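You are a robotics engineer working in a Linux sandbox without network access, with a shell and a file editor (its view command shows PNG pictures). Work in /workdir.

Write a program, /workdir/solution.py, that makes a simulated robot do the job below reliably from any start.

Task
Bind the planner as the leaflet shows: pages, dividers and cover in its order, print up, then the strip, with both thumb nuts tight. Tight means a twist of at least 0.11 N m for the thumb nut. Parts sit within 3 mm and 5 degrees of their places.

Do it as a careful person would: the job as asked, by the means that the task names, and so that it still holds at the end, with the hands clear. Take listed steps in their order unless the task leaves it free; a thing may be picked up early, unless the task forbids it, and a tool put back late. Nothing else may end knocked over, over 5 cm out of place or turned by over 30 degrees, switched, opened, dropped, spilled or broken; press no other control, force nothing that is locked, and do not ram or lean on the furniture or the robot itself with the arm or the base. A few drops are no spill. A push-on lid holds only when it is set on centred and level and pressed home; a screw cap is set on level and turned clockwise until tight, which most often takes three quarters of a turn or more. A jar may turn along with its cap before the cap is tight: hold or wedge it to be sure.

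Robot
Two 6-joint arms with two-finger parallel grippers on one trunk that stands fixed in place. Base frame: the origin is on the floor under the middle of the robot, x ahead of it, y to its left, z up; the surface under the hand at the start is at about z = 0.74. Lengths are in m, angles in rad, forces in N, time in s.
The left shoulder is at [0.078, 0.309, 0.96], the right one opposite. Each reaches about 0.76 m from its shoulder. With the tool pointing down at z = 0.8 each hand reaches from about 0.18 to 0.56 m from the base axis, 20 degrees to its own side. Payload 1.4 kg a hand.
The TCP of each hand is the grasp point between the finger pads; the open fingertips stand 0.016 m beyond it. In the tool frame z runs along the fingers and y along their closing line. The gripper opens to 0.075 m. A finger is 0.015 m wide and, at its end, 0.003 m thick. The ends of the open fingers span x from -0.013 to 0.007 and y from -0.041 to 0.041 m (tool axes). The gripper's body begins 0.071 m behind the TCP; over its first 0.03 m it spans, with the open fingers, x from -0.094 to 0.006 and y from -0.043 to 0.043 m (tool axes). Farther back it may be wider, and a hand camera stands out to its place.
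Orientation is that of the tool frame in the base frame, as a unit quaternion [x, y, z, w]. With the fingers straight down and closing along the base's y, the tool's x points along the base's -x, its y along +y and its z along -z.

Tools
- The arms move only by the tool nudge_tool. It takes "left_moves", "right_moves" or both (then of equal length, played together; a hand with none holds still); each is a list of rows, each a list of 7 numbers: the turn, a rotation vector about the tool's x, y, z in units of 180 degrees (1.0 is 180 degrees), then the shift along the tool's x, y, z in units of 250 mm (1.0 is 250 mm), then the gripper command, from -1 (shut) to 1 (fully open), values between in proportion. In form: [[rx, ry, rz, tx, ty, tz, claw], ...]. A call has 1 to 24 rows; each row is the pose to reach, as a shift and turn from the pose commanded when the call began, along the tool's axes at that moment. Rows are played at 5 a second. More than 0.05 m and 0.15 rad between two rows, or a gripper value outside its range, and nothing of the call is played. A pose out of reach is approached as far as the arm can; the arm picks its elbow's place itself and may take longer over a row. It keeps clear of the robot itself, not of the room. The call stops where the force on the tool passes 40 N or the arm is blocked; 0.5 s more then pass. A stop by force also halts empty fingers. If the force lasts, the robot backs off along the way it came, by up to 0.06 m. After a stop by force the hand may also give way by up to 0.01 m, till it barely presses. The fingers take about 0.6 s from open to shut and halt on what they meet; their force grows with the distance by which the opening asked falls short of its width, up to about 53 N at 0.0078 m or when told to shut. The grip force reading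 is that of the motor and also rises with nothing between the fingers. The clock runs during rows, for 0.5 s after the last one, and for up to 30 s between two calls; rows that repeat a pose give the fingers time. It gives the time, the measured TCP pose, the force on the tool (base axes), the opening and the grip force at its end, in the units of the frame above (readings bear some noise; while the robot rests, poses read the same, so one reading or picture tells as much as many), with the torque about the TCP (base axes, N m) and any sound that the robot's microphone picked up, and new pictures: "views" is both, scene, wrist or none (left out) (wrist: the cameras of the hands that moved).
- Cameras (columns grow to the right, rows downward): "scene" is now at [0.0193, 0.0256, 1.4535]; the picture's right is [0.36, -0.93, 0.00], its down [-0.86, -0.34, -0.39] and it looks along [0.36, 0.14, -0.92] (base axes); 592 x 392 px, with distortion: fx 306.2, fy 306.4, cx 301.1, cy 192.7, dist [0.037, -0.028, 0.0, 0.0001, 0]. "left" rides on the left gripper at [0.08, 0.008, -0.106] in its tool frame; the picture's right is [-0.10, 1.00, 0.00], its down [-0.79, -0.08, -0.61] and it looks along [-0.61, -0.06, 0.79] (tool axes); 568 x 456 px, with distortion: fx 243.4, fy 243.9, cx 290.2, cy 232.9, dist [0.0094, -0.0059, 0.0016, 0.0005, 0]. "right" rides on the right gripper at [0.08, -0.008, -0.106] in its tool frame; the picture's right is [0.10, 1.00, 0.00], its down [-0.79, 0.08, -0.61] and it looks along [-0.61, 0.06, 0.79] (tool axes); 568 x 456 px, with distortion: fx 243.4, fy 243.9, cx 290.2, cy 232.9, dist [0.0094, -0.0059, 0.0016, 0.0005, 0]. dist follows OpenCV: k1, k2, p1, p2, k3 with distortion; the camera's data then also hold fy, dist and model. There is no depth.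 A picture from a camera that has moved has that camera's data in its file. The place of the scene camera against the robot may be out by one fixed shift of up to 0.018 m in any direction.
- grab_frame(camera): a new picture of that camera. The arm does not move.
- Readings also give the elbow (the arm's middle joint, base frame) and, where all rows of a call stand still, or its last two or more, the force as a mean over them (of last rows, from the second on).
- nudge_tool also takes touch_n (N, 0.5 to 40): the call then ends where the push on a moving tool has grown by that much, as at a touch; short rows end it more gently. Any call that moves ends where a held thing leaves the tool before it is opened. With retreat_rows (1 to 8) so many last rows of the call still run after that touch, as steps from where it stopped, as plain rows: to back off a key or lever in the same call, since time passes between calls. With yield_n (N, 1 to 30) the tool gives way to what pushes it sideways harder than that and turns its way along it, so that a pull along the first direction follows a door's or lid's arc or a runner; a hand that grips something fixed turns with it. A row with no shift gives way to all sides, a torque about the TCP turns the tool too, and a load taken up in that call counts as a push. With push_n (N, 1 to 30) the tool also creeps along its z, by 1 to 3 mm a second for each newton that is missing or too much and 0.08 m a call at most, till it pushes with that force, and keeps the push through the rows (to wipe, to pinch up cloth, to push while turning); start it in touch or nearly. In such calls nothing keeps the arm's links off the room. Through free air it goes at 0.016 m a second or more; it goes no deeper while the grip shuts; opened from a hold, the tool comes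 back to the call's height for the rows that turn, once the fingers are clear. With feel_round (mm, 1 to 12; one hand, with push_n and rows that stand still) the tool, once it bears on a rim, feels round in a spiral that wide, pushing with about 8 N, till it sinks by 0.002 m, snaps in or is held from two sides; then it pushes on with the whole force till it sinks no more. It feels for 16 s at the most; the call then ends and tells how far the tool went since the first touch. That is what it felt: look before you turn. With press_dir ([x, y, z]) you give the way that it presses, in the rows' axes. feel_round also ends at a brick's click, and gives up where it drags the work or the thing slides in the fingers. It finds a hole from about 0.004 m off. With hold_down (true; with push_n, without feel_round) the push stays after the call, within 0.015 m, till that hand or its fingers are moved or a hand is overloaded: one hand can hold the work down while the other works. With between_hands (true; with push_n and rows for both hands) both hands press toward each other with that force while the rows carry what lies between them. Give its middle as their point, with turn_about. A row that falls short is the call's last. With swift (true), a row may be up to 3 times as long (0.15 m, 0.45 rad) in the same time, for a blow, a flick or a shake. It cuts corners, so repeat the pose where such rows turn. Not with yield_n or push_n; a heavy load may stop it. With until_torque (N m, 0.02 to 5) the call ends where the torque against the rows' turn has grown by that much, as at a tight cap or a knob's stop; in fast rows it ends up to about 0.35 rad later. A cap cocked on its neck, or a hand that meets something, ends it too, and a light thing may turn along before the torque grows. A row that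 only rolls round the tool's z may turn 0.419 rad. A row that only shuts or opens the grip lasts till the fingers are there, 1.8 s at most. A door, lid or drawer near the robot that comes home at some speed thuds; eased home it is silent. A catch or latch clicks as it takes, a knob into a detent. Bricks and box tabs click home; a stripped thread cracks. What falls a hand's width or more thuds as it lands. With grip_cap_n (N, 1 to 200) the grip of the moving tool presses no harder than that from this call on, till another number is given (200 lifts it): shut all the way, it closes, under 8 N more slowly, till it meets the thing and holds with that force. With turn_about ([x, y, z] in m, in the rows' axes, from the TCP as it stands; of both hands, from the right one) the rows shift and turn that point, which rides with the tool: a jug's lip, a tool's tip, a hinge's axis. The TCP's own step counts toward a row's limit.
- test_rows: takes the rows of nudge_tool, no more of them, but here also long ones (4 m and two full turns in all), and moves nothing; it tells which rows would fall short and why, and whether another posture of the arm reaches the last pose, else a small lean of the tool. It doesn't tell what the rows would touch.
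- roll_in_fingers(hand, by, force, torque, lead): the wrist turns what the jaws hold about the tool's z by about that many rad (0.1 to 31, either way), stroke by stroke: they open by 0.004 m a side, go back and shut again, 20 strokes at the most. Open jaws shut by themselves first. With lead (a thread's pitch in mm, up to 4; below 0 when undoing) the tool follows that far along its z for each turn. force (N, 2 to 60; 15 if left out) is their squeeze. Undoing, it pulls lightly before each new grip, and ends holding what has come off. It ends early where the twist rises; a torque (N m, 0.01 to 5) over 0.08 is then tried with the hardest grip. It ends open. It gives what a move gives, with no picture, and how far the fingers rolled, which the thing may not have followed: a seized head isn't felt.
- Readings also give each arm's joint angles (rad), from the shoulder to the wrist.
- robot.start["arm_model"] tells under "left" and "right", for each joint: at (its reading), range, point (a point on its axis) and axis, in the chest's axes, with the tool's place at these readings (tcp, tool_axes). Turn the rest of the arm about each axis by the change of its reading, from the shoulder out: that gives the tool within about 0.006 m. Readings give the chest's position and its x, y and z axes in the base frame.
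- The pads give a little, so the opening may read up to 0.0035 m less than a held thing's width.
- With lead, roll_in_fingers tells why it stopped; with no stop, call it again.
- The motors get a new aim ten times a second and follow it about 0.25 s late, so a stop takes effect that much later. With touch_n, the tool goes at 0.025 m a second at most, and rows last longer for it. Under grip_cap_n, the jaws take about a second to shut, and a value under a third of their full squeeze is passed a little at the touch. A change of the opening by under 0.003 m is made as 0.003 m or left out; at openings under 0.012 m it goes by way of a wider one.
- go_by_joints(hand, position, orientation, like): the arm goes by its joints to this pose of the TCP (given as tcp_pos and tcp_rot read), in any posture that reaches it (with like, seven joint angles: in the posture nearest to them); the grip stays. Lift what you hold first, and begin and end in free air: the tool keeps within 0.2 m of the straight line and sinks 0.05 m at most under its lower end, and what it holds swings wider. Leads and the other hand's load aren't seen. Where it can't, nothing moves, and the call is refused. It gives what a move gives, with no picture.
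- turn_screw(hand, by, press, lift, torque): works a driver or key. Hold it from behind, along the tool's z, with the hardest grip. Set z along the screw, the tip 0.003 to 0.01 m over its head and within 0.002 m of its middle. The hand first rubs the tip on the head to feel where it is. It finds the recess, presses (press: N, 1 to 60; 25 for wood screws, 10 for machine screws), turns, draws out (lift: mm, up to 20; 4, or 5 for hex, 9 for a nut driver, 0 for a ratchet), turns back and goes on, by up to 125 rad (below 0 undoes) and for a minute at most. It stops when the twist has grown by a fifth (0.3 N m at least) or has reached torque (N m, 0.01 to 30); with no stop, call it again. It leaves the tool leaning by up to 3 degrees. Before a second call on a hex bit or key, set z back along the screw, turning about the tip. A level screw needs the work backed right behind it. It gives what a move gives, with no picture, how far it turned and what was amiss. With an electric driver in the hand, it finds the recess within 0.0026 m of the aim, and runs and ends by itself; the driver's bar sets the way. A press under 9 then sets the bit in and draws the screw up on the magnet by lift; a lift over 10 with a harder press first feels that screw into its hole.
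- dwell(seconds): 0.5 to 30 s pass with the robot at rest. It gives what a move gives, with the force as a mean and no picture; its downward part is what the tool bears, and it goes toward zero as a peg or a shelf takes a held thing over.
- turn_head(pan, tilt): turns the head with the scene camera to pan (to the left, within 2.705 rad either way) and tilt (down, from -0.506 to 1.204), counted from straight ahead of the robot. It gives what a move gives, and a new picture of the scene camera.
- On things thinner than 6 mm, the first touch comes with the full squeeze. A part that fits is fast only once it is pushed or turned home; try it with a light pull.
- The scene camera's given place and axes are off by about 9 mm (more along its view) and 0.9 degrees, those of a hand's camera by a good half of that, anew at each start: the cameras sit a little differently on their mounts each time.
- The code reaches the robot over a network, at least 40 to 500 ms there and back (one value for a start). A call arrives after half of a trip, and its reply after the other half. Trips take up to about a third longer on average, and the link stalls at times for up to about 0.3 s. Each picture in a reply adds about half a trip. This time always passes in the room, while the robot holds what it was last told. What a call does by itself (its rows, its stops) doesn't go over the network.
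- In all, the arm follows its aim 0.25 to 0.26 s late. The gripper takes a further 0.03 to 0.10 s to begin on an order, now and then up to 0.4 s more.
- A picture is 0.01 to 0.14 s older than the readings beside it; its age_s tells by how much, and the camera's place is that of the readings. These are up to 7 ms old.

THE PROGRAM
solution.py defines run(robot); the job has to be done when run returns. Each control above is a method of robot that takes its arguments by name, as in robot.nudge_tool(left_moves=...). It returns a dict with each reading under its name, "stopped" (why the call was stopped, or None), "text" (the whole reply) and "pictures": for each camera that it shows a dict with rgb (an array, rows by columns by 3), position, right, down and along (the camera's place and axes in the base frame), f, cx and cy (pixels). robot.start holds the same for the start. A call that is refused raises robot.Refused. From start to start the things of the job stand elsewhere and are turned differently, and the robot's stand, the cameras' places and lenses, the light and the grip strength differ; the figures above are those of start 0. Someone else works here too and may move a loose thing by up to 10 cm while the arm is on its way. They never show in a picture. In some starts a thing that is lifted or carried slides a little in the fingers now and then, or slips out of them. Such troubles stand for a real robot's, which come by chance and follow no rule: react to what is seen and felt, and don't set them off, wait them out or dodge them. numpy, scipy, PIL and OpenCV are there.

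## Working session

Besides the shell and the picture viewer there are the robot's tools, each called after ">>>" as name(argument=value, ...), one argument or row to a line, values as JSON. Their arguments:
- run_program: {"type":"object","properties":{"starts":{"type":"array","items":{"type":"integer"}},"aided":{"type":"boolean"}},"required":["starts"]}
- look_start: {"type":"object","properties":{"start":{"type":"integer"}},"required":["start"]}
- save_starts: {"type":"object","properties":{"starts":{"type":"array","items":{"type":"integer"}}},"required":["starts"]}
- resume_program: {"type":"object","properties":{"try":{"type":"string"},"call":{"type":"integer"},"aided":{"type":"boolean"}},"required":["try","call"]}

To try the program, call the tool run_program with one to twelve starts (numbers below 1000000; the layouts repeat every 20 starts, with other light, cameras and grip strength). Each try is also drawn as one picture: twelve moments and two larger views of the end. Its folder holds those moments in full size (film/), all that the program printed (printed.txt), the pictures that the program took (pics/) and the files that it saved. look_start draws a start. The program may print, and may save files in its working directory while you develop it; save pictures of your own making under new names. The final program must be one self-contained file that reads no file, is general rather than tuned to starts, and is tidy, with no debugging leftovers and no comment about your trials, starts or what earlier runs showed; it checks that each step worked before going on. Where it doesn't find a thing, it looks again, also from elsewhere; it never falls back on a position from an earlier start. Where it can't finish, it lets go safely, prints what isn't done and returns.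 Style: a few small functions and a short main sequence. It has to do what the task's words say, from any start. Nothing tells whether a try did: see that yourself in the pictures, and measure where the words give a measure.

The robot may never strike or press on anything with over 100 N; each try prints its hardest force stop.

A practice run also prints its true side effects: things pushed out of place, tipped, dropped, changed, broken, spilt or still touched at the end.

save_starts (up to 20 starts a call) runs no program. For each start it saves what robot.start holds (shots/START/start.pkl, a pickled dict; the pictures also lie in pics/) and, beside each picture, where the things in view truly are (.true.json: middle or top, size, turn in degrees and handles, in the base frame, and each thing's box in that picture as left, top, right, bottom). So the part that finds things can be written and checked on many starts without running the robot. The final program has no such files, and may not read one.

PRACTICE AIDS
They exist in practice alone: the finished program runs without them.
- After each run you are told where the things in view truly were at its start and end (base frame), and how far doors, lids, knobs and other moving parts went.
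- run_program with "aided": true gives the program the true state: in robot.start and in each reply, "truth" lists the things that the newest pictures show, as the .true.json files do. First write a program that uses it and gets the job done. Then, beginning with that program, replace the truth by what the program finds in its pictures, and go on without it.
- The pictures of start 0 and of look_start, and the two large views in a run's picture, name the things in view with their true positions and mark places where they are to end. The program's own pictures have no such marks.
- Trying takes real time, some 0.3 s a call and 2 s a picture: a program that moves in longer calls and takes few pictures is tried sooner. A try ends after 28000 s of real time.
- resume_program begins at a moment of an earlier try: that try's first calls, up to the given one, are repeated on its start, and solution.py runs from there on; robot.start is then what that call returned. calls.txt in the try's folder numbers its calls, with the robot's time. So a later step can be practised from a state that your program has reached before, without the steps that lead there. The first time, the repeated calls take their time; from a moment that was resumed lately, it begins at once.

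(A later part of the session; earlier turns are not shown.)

>>> run_program(
  starts=[20,21,23,24,26,27,29,31,32,34,36,39],
  aided=true,
)

```text
start 20: the program ran to its end; ended at 2261 s after 935 calls; force stops 0; side effects: none; picture: runs/037_start20/film.png
truly, at the start (base frame, m): planner back cover middle [0.412, 0.116, 0.764], turned 141.0 degrees; green page block middle [0.288, 0.427, 0.756], turned 11.0 degrees; green divider middle [0.276, -0.219, 0.753], turned -1.0 degrees; yellow page block middle [0.304, 0.341, 0.756], turned 11.0 degrees; yellow divider middle [0.279, -0.043, 0.753], turned -1.0 degrees; pink page block middle [0.272, 0.514, 0.756], turned 11.0 degrees; pink divider middle [0.277, -0.131, 0.753], turned -1.0 degrees; planner front cover middle [0.435, 0.455, 0.753], turned -79.0 degrees; binding strip middle [0.424, -0.183, 0.754], turned -91.0 degrees; thumb nut middle [0.454, -0.062, 0.751], turned 86.0 degrees; thumb nut middle [0.308, 0.03, 0.747], turned -9.0 degrees; grey page tray middle [0.342, 0.438, 0.746], turned -79.0 degrees; brown divider tray middle [0.33, -0.132, 0.746], turned -91.0 degrees
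truly, at the end (base frame, m): planner back cover middle [0.317, 0.107, 0.764], turned -16.0 degrees; green page block middle [0.317, 0.107, 0.747], turned -16.0 degrees; green divider middle [0.322, 0.106, 0.752], turned -16.0 degrees; yellow page block middle [0.317, 0.107, 0.757], turned -16.0 degrees; yellow divider middle [0.322, 0.106, 0.762], turned -16.0 degrees; pink page block middle [0.317, 0.108, 0.766], turned -16.0 degrees; pink divider middle [0.322, 0.106, 0.771], turned -16.0 degrees; planner front cover middle [0.317, 0.108, 0.774], turned -16.0 degrees; binding strip middle [0.322, 0.125, 0.777], turned 165.0 degrees; thumb nut middle [0.272, 0.139, 0.786], turned -20.0 degrees; thumb nut middle [0.372, 0.111, 0.787], turned -62.0 degrees; grey page tray middle [0.342, 0.438, 0.746], turned -79.0 degrees; brown divider tray middle [0.33, -0.132, 0.746], turned -91.0 degrees
truly, parts that move: flowered notebook cover turns from 0 (shut) to 185 (open) degrees: -0 at the start, -0 to -0 on the way, -0 at the end; three-sticker case lid turns from 0 (shut) to 175 (open) degrees: -0 at the start, -0 to -0 on the way, -0 at the end; pink notebook cover turns from 0 (shut) to 185 (open) degrees: -0 at the start, -0 to -0 on the way, -0 at the end; four-sticker case lid turns from 0 (shut) to 175 (open) degrees: -0 at the start, -0 to -0 on the way, -0 at the end; four-sticker case catch turns from 0 (shut) to 80 (open) degrees: -0 at the start, -0 to -0 on the way, -0 at the end; lilac notebook cover turns from 0 (shut) to 185 (open) degrees: -0 at the start, -0 to -0 on the way, -0 at the end
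Trying again: could not get the green pages on the posts.
The planner is bound and both thumb nuts are tight.
calls 935 cpu 305

start 21: the program ran to its end; ended at 2073 s after 857 calls; force stops 0; side effects: none; picture: runs/037_start21/film.png
truly, at the start (base frame, m): planner back cover middle [0.516, 0.165, 0.764], turned 130.0 degrees; green page block middle [0.419, 0.425, 0.756], turned 4.0 degrees; green divider middle [0.412, -0.222, 0.753], turned 1.0 degrees; yellow page block middle [0.425, 0.337, 0.756], turned 4.0 degrees; yellow divider middle [0.408, -0.046, 0.753], turned 1.0 degrees; pink page block middle [0.413, 0.513, 0.756], turned 4.0 degrees; pink divider middle [0.41, -0.134, 0.753], turned 1.0 degrees; planner front cover middle [0.569, 0.435, 0.753], turned -86.0 degrees; binding strip middle [0.558, -0.181, 0.754], turned -89.0 degrees; thumb nut middle [0.35, 0.032, 0.747], turned -173.0 degrees; thumb nut middle [0.522, -0.031, 0.751], turned -66.0 degrees; brown divider tray middle [0.462, -0.133, 0.746], turned -89.0 degrees; grey page tray middle [0.474, 0.429, 0.746], turned -86.0 degrees
truly, at the end (base frame, m): planner back cover middle [0.503, 0.288, 0.764], turned 99.0 degrees; green page block middle [0.504, 0.288, 0.747], turned 99.0 degrees; green divider middle [0.502, 0.293, 0.752], turned 99.0 degrees; yellow page block middle [0.503, 0.288, 0.757], turned 99.0 degrees; yellow divider middle [0.502, 0.293, 0.762], turned 99.0 degrees; pink page block middle [0.503, 0.287, 0.767], turned 99.0 degrees; pink divider middle [0.502, 0.293, 0.772], turned 99.0 degrees; planner front cover middle [0.503, 0.288, 0.775], turned 99.0 degrees; binding strip middle [0.486, 0.284, 0.778], turned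 -81.0 degrees; thumb nut middle [0.493, 0.233, 0.791], turned -68.0 degrees; thumb nut middle [0.376, 0.063, 0.747], turned -170.0 degrees; grey page tray middle [0.48, 0.502, 0.746], turned -83.0 degrees
truly, parts that move: four-sticker case catch turns from 0 (shut) to 80 (open) degrees: -0 at the start, -0 to -0 on the way, -0 at the end; lilac notebook cover turns from 0 (shut) to 185 (open) degrees: -0 at the start, -0 to -0 on the way, -0 at the end
Trying again: could not start the thumb nut on its post.
Trying again: could not start the thumb nut on its post.
Trying again: could not start the thumb nut on its post.
Trying again: could not start the thumb nut on its post.
Trying again: could not make out the strip.
Trying again: could not start the thumb nut on its post.
Gave up because a step failed again and again. Not done: thumb nut, thumb nut.
calls 857 cpu 346

start 23: the program ran to its end; ended at 910 s after 310 calls; force stops 0; side effects: none; picture: runs/037_start23/film.png
truly, at the start (base frame, m): planner back cover middle [0.481, 0.076, 0.764], turned 77.0 degrees; green page block middle [0.463, 0.368, 0.756], turned 3.0 degrees; green divider middle [0.448, -0.263, 0.753], turned 0.0 degrees; yellow page block middle [0.467, 0.28, 0.756], turned 3.0 degrees; yellow divider middle [0.448, -0.087, 0.753], turned 0.0 degrees; pink page block middle [0.458, 0.456, 0.756], turned 3.0 degrees; pink divider middle [0.448, -0.175, 0.753], turned 0.0 degrees; planner front cover middle [0.612, 0.376, 0.753], turned -87.0 degrees; binding strip middle [0.595, -0.225, 0.754], turned -90.0 degrees; thumb nut middle [0.402, -0.018, 0.747], turned 18.0 degrees; thumb nut middle [0.593, -0.019, 0.747], turned -19.0 degrees; brown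 divider tray middle [0.5, -0.175, 0.746], turned -90.0 degrees; grey page tray middle [0.518, 0.371, 0.746], turned -87.0 degrees
truly, at the end (base frame, m): planner back cover middle [0.411, 0.074, 0.764], turned -4.0 degrees; green divider middle [0.417, 0.073, 0.752], turned -4.0 degrees; yellow page block middle [0.411, 0.075, 0.757], turned -4.0 degrees; pink page block middle [0.411, 0.074, 0.767], turned -4.0 degrees; pink divider middle [0.417, 0.073, 0.772], turned -4.0 degrees; planner front cover middle [0.638, 0.375, 0.753], turned -89.0 degrees; binding strip middle [0.595, -0.225, 0.754], turned -90.0 degrees; thumb nut middle [0.402, -0.018, 0.747], turned 18.0 degrees; thumb nut middle [0.593, -0.019, 0.747], turned -19.0 degrees; grey page tray middle [0.521, 0.372, 0.746], turned -87.0 degrees; brown divider tray middle [0.5, -0.175, 0.746], turned -90.0 degrees
Trying again: lost hold of the front cover.
Trying again: lost hold of the front cover.
Gave up because the front cover is out of reach. Not done: front cover, strip, thumb nut, thumb nut.
calls 310 cpu 203

start 24: the program ran to its end; ended at 674 s after 259 calls; force stops 0; side effects: none; picture: runs/037_start24/film.png
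truly, at the start (base frame, m): planner back cover middle [0.454, 0.276, 0.764], turned -169.0 degrees; green page block middle [0.461, 0.568, 0.756], turned -8.0 degrees; green divider middle [0.458, -0.051, 0.753], turned 0.0 degrees; yellow page block middle [0.449, 0.481, 0.756], turned -8.0 degrees; yellow divider middle [0.458, 0.125, 0.753], turned 0.0 degrees; pink page block middle [0.474, 0.655, 0.756], turned -8.0 degrees; pink divider middle [0.458, 0.037, 0.753], turned 0.0 degrees; planner front cover middle [0.61, 0.547, 0.753], turned -98.0 degrees; binding strip middle [0.605, -0.013, 0.754], turned -90.0 degrees; thumb nut middle [0.533, -0.17, 0.747], turned 173.0 degrees; thumb nut middle [0.572, 0.162, 0.751], turned -19.0 degrees; grey page tray middle [0.516, 0.56, 0.746], turned -98.0 degrees; brown divider tray middle [0.51, 0.037, 0.746], turned -90.0 degrees
truly, at the end (base frame, m): planner back cover middle [0.417, 0.276, 0.764], turned -1.0 degrees; green page block middle [0.418, 0.276, 0.747], turned -1.0 degrees; green divider middle [0.424, 0.276, 0.752], turned -1.0 degrees; yellow page block middle [0.418, 0.276, 0.757], turned -1.0 degrees; yellow divider middle [0.458, 0.125, 0.753], turned 0.0 degrees; pink page block middle [0.474, 0.655, 0.756], turned -8.0 degrees; pink divider middle [0.458, 0.037, 0.753], turned 0.0 degrees; planner front cover middle [0.61, 0.547, 0.753], turned -98.0 degrees; binding strip middle [0.605, -0.013, 0.754], turned -90.0 degrees; thumb nut middle [0.533, -0.17, 0.747], turned 173.0 degrees; thumb nut middle [0.572, 0.162, 0.751], turned -19.0 degrees; grey page tray middle [0.516, 0.56, 0.746], turned -98.0 degrees
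Gave up because the yellow divider was not found. Not done: yellow divider, pink pages, pink divider, front cover, strip, thumb nut, thumb nut.
calls 259 cpu 197

start 26: the program ran to its end; ended at 1087 s after 438 calls; force stops 0; side effects: none; picture: runs/037_start26/film.png
truly, at the start (base frame, m): planner back cover middle [0.517, 0.154, 0.764], turned 145.0 degrees; green page block middle [0.404, 0.449, 0.756], turned 10.0 degrees; green divider middle [0.398, -0.163, 0.753], turned 0.0 degrees; yellow page block middle [0.418, 0.362, 0.756], turned 10.0 degrees; yellow divider middle [0.398, 0.013, 0.753], turned 0.0 degrees; pink page block middle [0.389, 0.536, 0.756], turned 10.0 degrees; pink divider middle [0.398, -0.075, 0.753], turned 0.0 degrees; planner front cover middle [0.552, 0.474, 0.753], turned -80.0 degrees; binding strip middle [0.545, -0.125, 0.754], turned -90.0 degrees; thumb nut middle [0.582, -0.001, 0.751], turned -14.0 degrees; thumb nut middle [0.511, 0.046, 0.751], turned 141.0 degrees; brown divider tray middle [0.45, -0.075, 0.746], turned -90.0 degrees; grey page tray middle [0.458, 0.458, 0.746], turned -80.0 degrees
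truly, at the end (base frame, m): planner back cover middle [0.363, 0.163, 0.764], turned 17.0 degrees; yellow page block middle [0.363, 0.162, 0.757], turned 17.0 degrees; pink page block middle [0.363, 0.163, 0.767], turned 17.0 degrees; pink divider middle [0.368, 0.165, 0.772], turned 17.0 degrees; planner front cover middle [0.363, 0.163, 0.774], turned 17.0 degrees; binding strip middle [0.358, 0.179, 0.778], turned -163.0 degrees; thumb nut middle [0.586, -0.003, 0.751], turned -15.0 degrees; thumb nut middle [0.515, 0.044, 0.751], turned 140.0 degrees; grey page tray middle [0.458, 0.458, 0.746], turned -80.0 degrees
truly, parts that move: four-sticker case catch turns from 0 (shut) to 80 (open) degrees: -0 at the start, -0 to -0 on the way, -0 at the end; pink notebook cover turns from 0 (shut) to 185 (open) degrees: -0 at the start, -0 to -0 on the way, -0 at the end; lilac notebook cover turns from 0 (shut) to 185 (open) degrees: -0 at the start, -0 to -0 on the way, -0 at the end; four-sticker case lid turns from 0 (shut) to 175 (open) degrees: -0 at the start, -0 to -0 on the way, -0 at the end
Trying again: could not make out the thumb nut.
Trying again: could not make out the thumb nut.
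Trying again: could not make out the thumb nut.
Trying again: could not make out the thumb nut.
Trying again: could not make out the thumb nut.
Trying again: could not make out the thumb nut.
Gave up because a step failed again and again. Not done: thumb nut, thumb nut.
calls 438 cpu 246

start 27: the program ran to its end; ended at 2516 s after 991 calls; force stops 0; side effects: none; picture: runs/037_start27/film.png
truly, at the start (base frame, m): planner back cover middle [0.523, 0.269, 0.764], turned 169.0 degrees; green page block middle [0.414, 0.591, 0.756], turned -8.0 degrees; green divider middle [0.416, -0.074, 0.753], turned 5.0 degrees; yellow page block middle [0.402, 0.504, 0.756], turned -8.0 degrees; yellow divider middle [0.4, 0.101, 0.753], turned 5.0 degrees; pink page block middle [0.427, 0.678, 0.756], turned -8.0 degrees; pink divider middle [0.408, 0.013, 0.753], turned 5.0 degrees; planner front cover middle [0.563, 0.57, 0.753], turned -98.0 degrees; binding strip middle [0.559, -0.023, 0.754], turned -85.0 degrees; thumb nut middle [0.523, 0.15, 0.751], turned -2.0 degrees; thumb nut middle [0.582, 0.11, 0.751], turned -147.0 degrees; grey page tray middle [0.469, 0.584, 0.746], turned -98.0 degrees
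truly, at the end (base frame, m): planner back cover middle [0.386, 0.217, 0.764], turned -44.0 degrees; green page block middle [0.386, 0.218, 0.747], turned -44.0 degrees; green divider middle [0.39, 0.214, 0.752], turned -44.0 degrees; yellow page block middle [0.386, 0.218, 0.756], turned -44.0 degrees; yellow divider middle [0.389, 0.213, 0.761], turned -44.0 degrees; pink page block middle [0.385, 0.217, 0.766], turned -44.0 degrees; pink divider middle [0.389, 0.213, 0.771], turned -44.0 degrees; planner front cover middle [0.386, 0.218, 0.773], turned -44.0 degrees; binding strip middle [0.398, 0.231, 0.777], turned 136.0 degrees; thumb nut middle [0.361, 0.267, 0.786], turned 36.0 degrees; thumb nut middle [0.436, 0.194, 0.786], turned -15.0 degrees; grey page tray middle [0.471, 0.583, 0.746], turned -98.0 degrees
truly, parts that move: lilac notebook cover turns from 0 (shut) to 185 (open) degrees: -0 at the start, -0 to -0 on the way, -0 at the end
Trying again: could not make out the thumb nut.
Trying again: could not get the fingers round the thumb nut.
Trying again: could not make out the thumb nut.
The planner is bound and both thumb nuts are tight.
calls 991 cpu 329

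start 29: the program ran to its end; ended at 2384 s after 897 calls; force stops 0; side effects: none; picture: runs/037_start29/film.png
truly, at the start (base frame, m): planner back cover middle [0.492, 0.12, 0.764], turned -14.0 degrees; green page block middle [0.374, 0.394, 0.756], turned 3.0 degrees; green divider middle [0.345, -0.254, 0.753], turned -1.0 degrees; yellow page block middle [0.379, 0.306, 0.756], turned 3.0 degrees; yellow divider middle [0.347, -0.078, 0.753], turned -1.0 degrees; pink page block middle [0.369, 0.482, 0.756], turned 3.0 degrees; pink divider middle [0.346, -0.166, 0.753], turned -1.0 degrees; planner front cover middle [0.524, 0.403, 0.753], turned -87.0 degrees; binding strip middle [0.493, -0.218, 0.754], turned -91.0 degrees; thumb nut middle [0.42, -0.332, 0.747], turned -18.0 degrees; thumb nut middle [0.491, -0.07, 0.751], turned -77.0 degrees; brown divider tray middle [0.398, -0.167, 0.746], turned -91.0 degrees; grey page tray middle [0.429, 0.397, 0.746], turned -87.0 degrees
truly, at the end (base frame, m): planner back cover middle [0.354, 0.057, 0.764], turned 35.0 degrees; green page block middle [0.354, 0.058, 0.747], turned 35.0 degrees; green divider middle [0.359, 0.061, 0.752], turned 35.0 degrees; yellow page block middle [0.354, 0.058, 0.756], turned 35.0 degrees; yellow divider middle [0.358, 0.061, 0.761], turned 35.0 degrees; pink page block middle [0.354, 0.057, 0.766], turned 35.0 degrees; pink divider middle [0.358, 0.06, 0.771], turned 35.0 degrees; planner front cover middle [0.353, 0.057, 0.773], turned 35.0 degrees; binding strip middle [0.343, 0.071, 0.777], turned -145.0 degrees; thumb nut middle [0.386, 0.102, 0.786], turned 176.0 degrees; thumb nut middle [0.301, 0.042, 0.786], turned -81.0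 degrees; grey page tray middle [0.429, 0.397, 0.746], turned -87.0 degrees; brown divider tray middle [0.398, -0.167, 0.746], turned -91.0 degrees
truly, parts that move: four-sticker case catch turns from 0 (shut) to 80 (open) degrees: -0 at the start, -0 to -0 on the way, -0 at the end; three-sticker case lid turns from 0 (shut) to 175 (open) degrees: -0 at the start, -0 to -0 on the way, -0 at the end; flowered notebook cover turns from 0 (shut) to 185 (open) degrees: -0 at the start, -0 to -0 on the way, -0 at the end; pink notebook cover turns from 0 (shut) to 185 (open) degrees: -0 at the start, -0 to -0 on the way, -0 at the end; lilac notebook cover turns from 0 (shut) to 185 (open) degrees: -0 at the start, -0 to -0 on the way, -0 at the end
Trying again: lost hold of the green pages.
Trying again: could not make out the thumb nut.
The planner is bound and both thumb nuts are tight.
calls 897 cpu 330

start 31: the program ran to its end; ended at 2335 s after 1039 calls; force stops 0; side effects: none; picture: runs/037_start31/film.png
truly, at the start (base frame, m): planner back cover middle [0.331, 0.141, 0.764], turned -26.0 degrees; green page block middle [0.314, 0.364, 0.756], turned -3.0 degrees; green divider middle [0.298, -0.263, 0.753], turned 0.0 degrees; yellow page block middle [0.31, 0.276, 0.756], turned -3.0 degrees; yellow divider middle [0.298, -0.087, 0.753], turned 0.0 degrees; pink page block middle [0.318, 0.451, 0.756], turned -3.0 degrees; pink divider middle [0.298, -0.175, 0.753], turned 0.0 degrees; planner front cover middle [0.463, 0.357, 0.753], turned -93.0 degrees; binding strip middle [0.445, -0.225, 0.754], turned -90.0 degrees; thumb nut middle [0.261, -0.335, 0.747], turned -69.0 degrees; thumb nut middle [0.403, -0.148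, 0.751], turned 12.0 degrees; grey page tray middle [0.369, 0.361, 0.746], turned -93.0 degrees; brown divider tray middle [0.35, -0.175, 0.746], turned -90.0 degrees
truly, at the end (base frame, m): planner back cover middle [0.255, 0.088, 0.764], turned -91.0 degrees; green page block middle [0.255, 0.088, 0.747], turned -91.0 degrees; green divider middle [0.255, 0.082, 0.752], turned -91.0 degrees; yellow page block middle [0.255, 0.088, 0.756], turned -91.0 degrees; yellow divider middle [0.254, 0.082, 0.761], turned -91.0 degrees; pink page block middle [0.254, 0.088, 0.766], turned -91.0 degrees; pink divider middle [0.254, 0.082, 0.771], turned -91.0 degrees; planner front cover middle [0.254, 0.088, 0.773], turned -91.0 degrees; binding strip middle [0.272, 0.088, 0.777], turned 89.0 degrees; thumb nut middle [0.272, 0.035, 0.786], turned 67.0 degrees; thumb nut middle [0.274, 0.139, 0.786], turned 146.0 degrees; grey page tray middle [0.369, 0.361, 0.746], turned -93.0 degrees; brown divider tray middle [0.349, -0.173, 0.746], turned -90.0 degrees
truly, parts that move: flowered notebook cover turns from 0 (shut) to 185 (open) degrees: -0 at the start, -0 to -0 on the way, -0 at the end; three-sticker case lid turns from 0 (shut) to 175 (open) degrees: -0 at the start, -0 to -0 on the way, -0 at the end; pink notebook cover turns from 0 (shut) to 185 (open) degrees: -0 at the start, -0 to -0 on the way, -0 at the end; four-sticker case lid turns from 0 (shut) to 175 (open) degrees: -0 at the start, -0 to -0 on the way, -0 at the end; four-sticker case catch turns from 0 (shut) to 80 (open) degrees: -0 at the start, -0 to -0 on the way, -0 at the end; lilac notebook cover turns from 0 (shut) to 185 (open) degrees: -0 at the start, -0 to -0 on the way, -0 at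 the end
The planner is bound and both thumb nuts are tight.
calls 1039 cpu 344

start 32: the program ran to its end; ended at 2200 s after 885 calls; force stops 0; side effects: none; picture: runs/037_start32/film.png
truly, at the start (base frame, m): planner back cover middle [0.32, 0.299, 0.764], turned -58.0 degrees; green page block middle [0.309, 0.582, 0.756], turned -5.0 degrees; green divider middle [0.27, -0.063, 0.753], turned -5.0 degrees; yellow page block middle [0.301, 0.495, 0.756], turned -5.0 degrees; yellow divider middle [0.286, 0.112, 0.753], turned -5.0 degrees; pink page block middle [0.317, 0.67, 0.756], turned -5.0 degrees; pink divider middle [0.278, 0.024, 0.753], turned -5.0 degrees; planner front cover middle [0.458, 0.568, 0.753], turned -95.0 degrees; binding strip middle [0.42, -0.039, 0.754], turned -95.0 degrees; thumb nut middle [0.443, 0.062, 0.751], turned -114.0 degrees; thumb nut middle [0.416, 0.124, 0.751], turned 98.0 degrees; brown divider tray middle [0.33, 0.019, 0.746], turned -95.0 degrees; grey page tray middle [0.364, 0.577, 0.746], turned -95.0 degrees; planner leaflet middle [0.688, 0.307, 0.873], turned -80.0 degrees
truly, at the end (base frame, m): planner back cover middle [0.323, 0.304, 0.764], turned 124.0 degrees; green page block middle [0.323, 0.304, 0.747], turned 124.0 degrees; green divider middle [0.32, 0.309, 0.752], turned 124.0 degrees; yellow page block middle [0.323, 0.304, 0.756], turned 123.0 degrees; yellow divider middle [0.32, 0.309, 0.761], turned 124.0 degrees; pink page block middle [0.323, 0.304, 0.766], turned 124.0 degrees; pink divider middle [0.32, 0.309, 0.771], turned 124.0 degrees; planner front cover middle [0.323, 0.304, 0.773], turned 124.0 degrees; binding strip middle [0.308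, 0.295, 0.777], turned 123.0 degrees; thumb nut middle [0.336, 0.251, 0.786], turned 14.0 degrees; thumb nut middle [0.279, 0.338, 0.786], turned -134.0 degrees; grey page tray middle [0.364, 0.577, 0.746], turned -95.0 degrees
truly, parts that move: three-sticker case lid turns from 0 (shut) to 175 (open) degrees: -0 at the start, -0 to -0 on the way, -0 at the end; pink notebook cover turns from 0 (shut) to 185 (open) degrees: -0 at the start, -0 to -0 on the way, -0 at the end; lilac notebook cover turns from 0 (shut) to 185 (open) degrees: -0 at the start, -0 to -0 on the way, -0 at the end
The planner is bound and both thumb nuts are tight.
calls 885 cpu 298

start 34: the program ran to its end; ended at 1179 s after 524 calls; force stops 0; side effects: none; picture: runs/037_start34/film.png
truly, at the start (base frame, m): planner back cover middle [0.452, 0.223, 0.764], turned -16.0 degrees; green page block middle [0.4, 0.48, 0.756], turned 15.0 degrees; green divider middle [0.384, -0.157, 0.753], turned 1.0 degrees; yellow page block middle [0.423, 0.395, 0.756], turned 15.0 degrees; yellow divider middle [0.379, 0.019, 0.753], turned 1.0 degrees; pink page block middle [0.377, 0.565, 0.756], turned 15.0 degrees; pink divider middle [0.382, -0.069, 0.753], turned 1.0 degrees; planner front cover middle [0.545, 0.52, 0.753], turned -75.0 degrees; binding strip middle [0.53, -0.116, 0.754], turned -89.0 degrees; thumb nut middle [0.52, 0.038, 0.751], turned -151.0 degrees; thumb nut middle [0.565, 0.041, 0.751], turned 17.0 degrees; brown divider tray middle [0.434, -0.068, 0.746], turned -89.0 degrees
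truly, at the end (base frame, m): planner back cover middle [0.353, 0.18, 0.764], turned 60.0 degrees; green page block middle [0.354, 0.18, 0.747], turned 60.0 degrees; green divider middle [0.356, 0.185, 0.752], turned 60.0 degrees; yellow page block middle [0.354, 0.18, 0.757], turned 60.0 degrees; yellow divider middle [0.373, 0.021, 0.753], turned 2.0 degrees; pink page block middle [0.377, 0.565, 0.756], turned 15.0 degrees; pink divider middle [0.383, -0.073, 0.753], turned 2.0 degrees; planner front cover middle [0.545, 0.52, 0.753], turned -75.0 degrees; binding strip middle [0.532, -0.118, 0.754], turned -88.0 degrees; thumb nut middle [0.521, 0.035, 0.751], turned -151.0 degrees; thumb nut middle [0.566, 0.039, 0.751], turned 17.0 degrees; grey page tray middle [0.453, 0.495, 0.746], turned -75.0 degrees
truly, parts that move: four-sticker case catch turns from 0 (shut) to 80 (open) degrees: -0 at the start, -0 to -0 on the way, -0 at the end
Trying again: could not get the yellow divider on the posts.
Trying again: could not get the yellow divider on the posts.
Trying again: could not get the yellow divider on the posts.
Trying again: could not get the yellow divider on the posts.
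Trying again: could not get the yellow divider on the posts.
Trying again: could not get the yellow divider on the posts.
Gave up because a step failed again and again. Not done: yellow divider, pink pages, pink divider, front cover, strip, thumb nut, thumb nut.
calls 524 cpu 287

start 36: the program ran to its end; ended at 2466 s after 1040 calls; force stops 0; side effects: none; picture: runs/037_start36/film.png
truly, at the start (base frame, m): planner back cover middle [0.455, 0.226, 0.764], turned -148.0 degrees; green page block middle [0.389, 0.474, 0.756], turned 3.0 degrees; green divider middle [0.398, -0.163, 0.753], turned 0.0 degrees; yellow page block middle [0.394, 0.386, 0.756], turned 3.0 degrees; yellow divider middle [0.398, 0.013, 0.753], turned 0.0 degrees; pink page block middle [0.383, 0.562, 0.756], turned 3.0 degrees; pink divider middle [0.398, -0.075, 0.753], turned 0.0 degrees; planner front cover middle [0.538, 0.483, 0.753], turned -87.0 degrees; binding strip middle [0.545, -0.125, 0.754], turned -90.0 degrees; thumb nut middle [0.578, -0.002, 0.751], turned 125.0 degrees; thumb nut middle [0.548, 0.081, 0.747], turned 177.0 degrees; brown divider tray middle [0.45, -0.075, 0.746], turned -90.0 degrees; grey page tray middle [0.444, 0.477, 0.746], turned -87.0 degrees
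truly, at the end (base frame, m): planner back cover middle [0.398, 0.148, 0.764], turned 42.0 degrees; green page block middle [0.398, 0.148, 0.747], turned 42.0 degrees; green divider middle [0.402, 0.152, 0.752], turned 42.0 degrees; yellow page block middle [0.398, 0.148, 0.756], turned 42.0 degrees; yellow divider middle [0.402, 0.151, 0.761], turned 42.0 degrees; pink page block middle [0.398, 0.148, 0.766], turned 42.0 degrees; pink divider middle [0.402, 0.151, 0.771], turned 42.0 degrees; planner front cover middle [0.398, 0.147, 0.773], turned 42.0 degrees; binding strip middle [0.386, 0.161, 0.777], turned -138.0 degrees; thumb nut middle [0.347, 0.127, 0.786], turned -103.0 degrees; thumb nut middle [0.424, 0.196, 0.786], turned -60.0 degrees; grey page tray middle [0.444, 0.477, 0.746], turned -87.0 degrees
truly, parts that move: four-sticker case catch turns from 0 (shut) to 80 (open) degrees: -0 at the start, -0 to -0 on the way, -0 at the end; pink notebook cover turns from 0 (shut) to 185 (open) degrees: -0 at the start, -0 to -0 on the way, -0 at the end; lilac notebook cover turns from 0 (shut) to 185 (open) degrees: -0 at the start, -0 to -0 on the way, -0 at the end
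Trying again: could not seat the green divider.
Trying again: lost hold of the pink divider.
Trying again: could not get the fingers round the strip.
Trying again: lost hold of the strip.
The planner is bound and both thumb nuts are tight.
calls 1040 cpu 348

start 39: the program ran to its end; ended at 1990 s after 773 calls; force stops 0; side effects: none; picture: runs/037_start39/film.png
truly, at the start (base frame, m): planner back cover middle [0.35, 0.182, 0.764], turned -162.0 degrees; green page block middle [0.33, 0.426, 0.756], turned 5.0 degrees; green divider middle [0.337, -0.223, 0.753], turned -1.0 degrees; yellow page block middle [0.338, 0.338, 0.756], turned 5.0 degrees; yellow divider middle [0.34, -0.047, 0.753], turned -1.0 degrees; pink page block middle [0.322, 0.514, 0.756], turned 5.0 degrees; pink divider middle [0.338, -0.135, 0.753], turned -1.0 degrees; planner front cover middle [0.48, 0.439, 0.753], turned -85.0 degrees; binding strip middle [0.485, -0.187, 0.754], turned -91.0 degrees; thumb nut middle [0.402, 0.031, 0.747], turned 78.0 degrees; thumb nut middle [0.506, -0.085, 0.751], turned -150.0 degrees; brown divider tray middle [0.391, -0.136, 0.746], turned -91.0 degrees; grey page tray middle [0.385, 0.431, 0.746], turned -85.0 degrees
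truly, at the end (base frame, m): thumb nut middle [0.391, 0.239, 0.747], turned 98.0 degrees; grey page tray middle [0.385, 0.431, 0.746], turned -85.0 degrees; brown divider tray middle [0.38, 0.093, 0.791], turned -95.0 degrees
truly, parts that move: four-sticker case catch turns from 0 (shut) to 80 (open) degrees: -0 at the start, -0 to -0 on the way, -0 at the end; pink notebook cover turns from 0 (shut) to 185 (open) degrees: -0 at the start, -0 to -0 on the way, -0 at the end; lilac notebook cover turns from 0 (shut) to 185 (open) degrees: -0 at the start, -0 to -0 on the way, -0 at the end; flowered notebook cover turns from 0 (shut) to 185 (open) degrees: -0 at the start, -0 to -0 on the way, -0 at the end; three-sticker case lid turns from 0 (shut) to 175 (open) degrees: -0 at the start, -0 to -0 on the way, -0 at the end; four-sticker case lid turns from 0 (shut) to 175 (open) degrees: -0 at the start, -0 to -0 on the way, -0 at the end
Trying again: could not make out the thumb nut.
Trying again: could not make out the thumb nut.
Trying again: could not make out the thumb nut.
Trying again: could not make out the thumb nut.
Trying again: could not make out the thumb nut.
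Trying again: could not make out the strip.
Gave up because a step failed again and again. Not done: thumb nut.
calls 773 cpu 320
```

```bash
cd /workdir && ls && wc -l src/*
```

```text
__pycache__
an1.py
an2.py
an3.py
an4.py
an4b.py
an5.py
an6.py
body.pkl
build.py
cal.pkl
core.py
dev.py
devwrap.py
dry.py
ds.py
e1.py
e10.py
e11.py
e12.py
e13.py
e14.py
e2.py
e3.py
e4.py
e5.py
e6.py
e6b.py
e7.py
e8.py
e9.py
e_state.py
kin.py
lg.py
nv.py
pics
pv.py
rp.py
runs
shots
solution.py
src
src_018
src_031
src_034
src_037
st.py
start0
t1.py
t10.py
t11.py
t12.py
t13.py
t14.py
t15.py
t16.py
t17.py
t18.py
t19.py
t2.py
t20.py
t21.py
t22.py
t23.py
t24.py
t25.py
t26.py
t27.py
t28.py
t29.py
t3.py
t30.py
t31.py
t32.py
t33.py
t34.py
t35.py
t36.py
t4.py
t5.py
t6.py
t7.py
t8.py
t9.py
tr.py
v
view.py
vis.py
  192 src/10_head.py
  291 src/20_vision.py
  258 src/30_arm.py
  160 src/40_find.py
  117 src/50_plan.py
  230 src/60_handle.py
  143 src/70_nuts.py
   51 src/80_main.py
 1442 total
```

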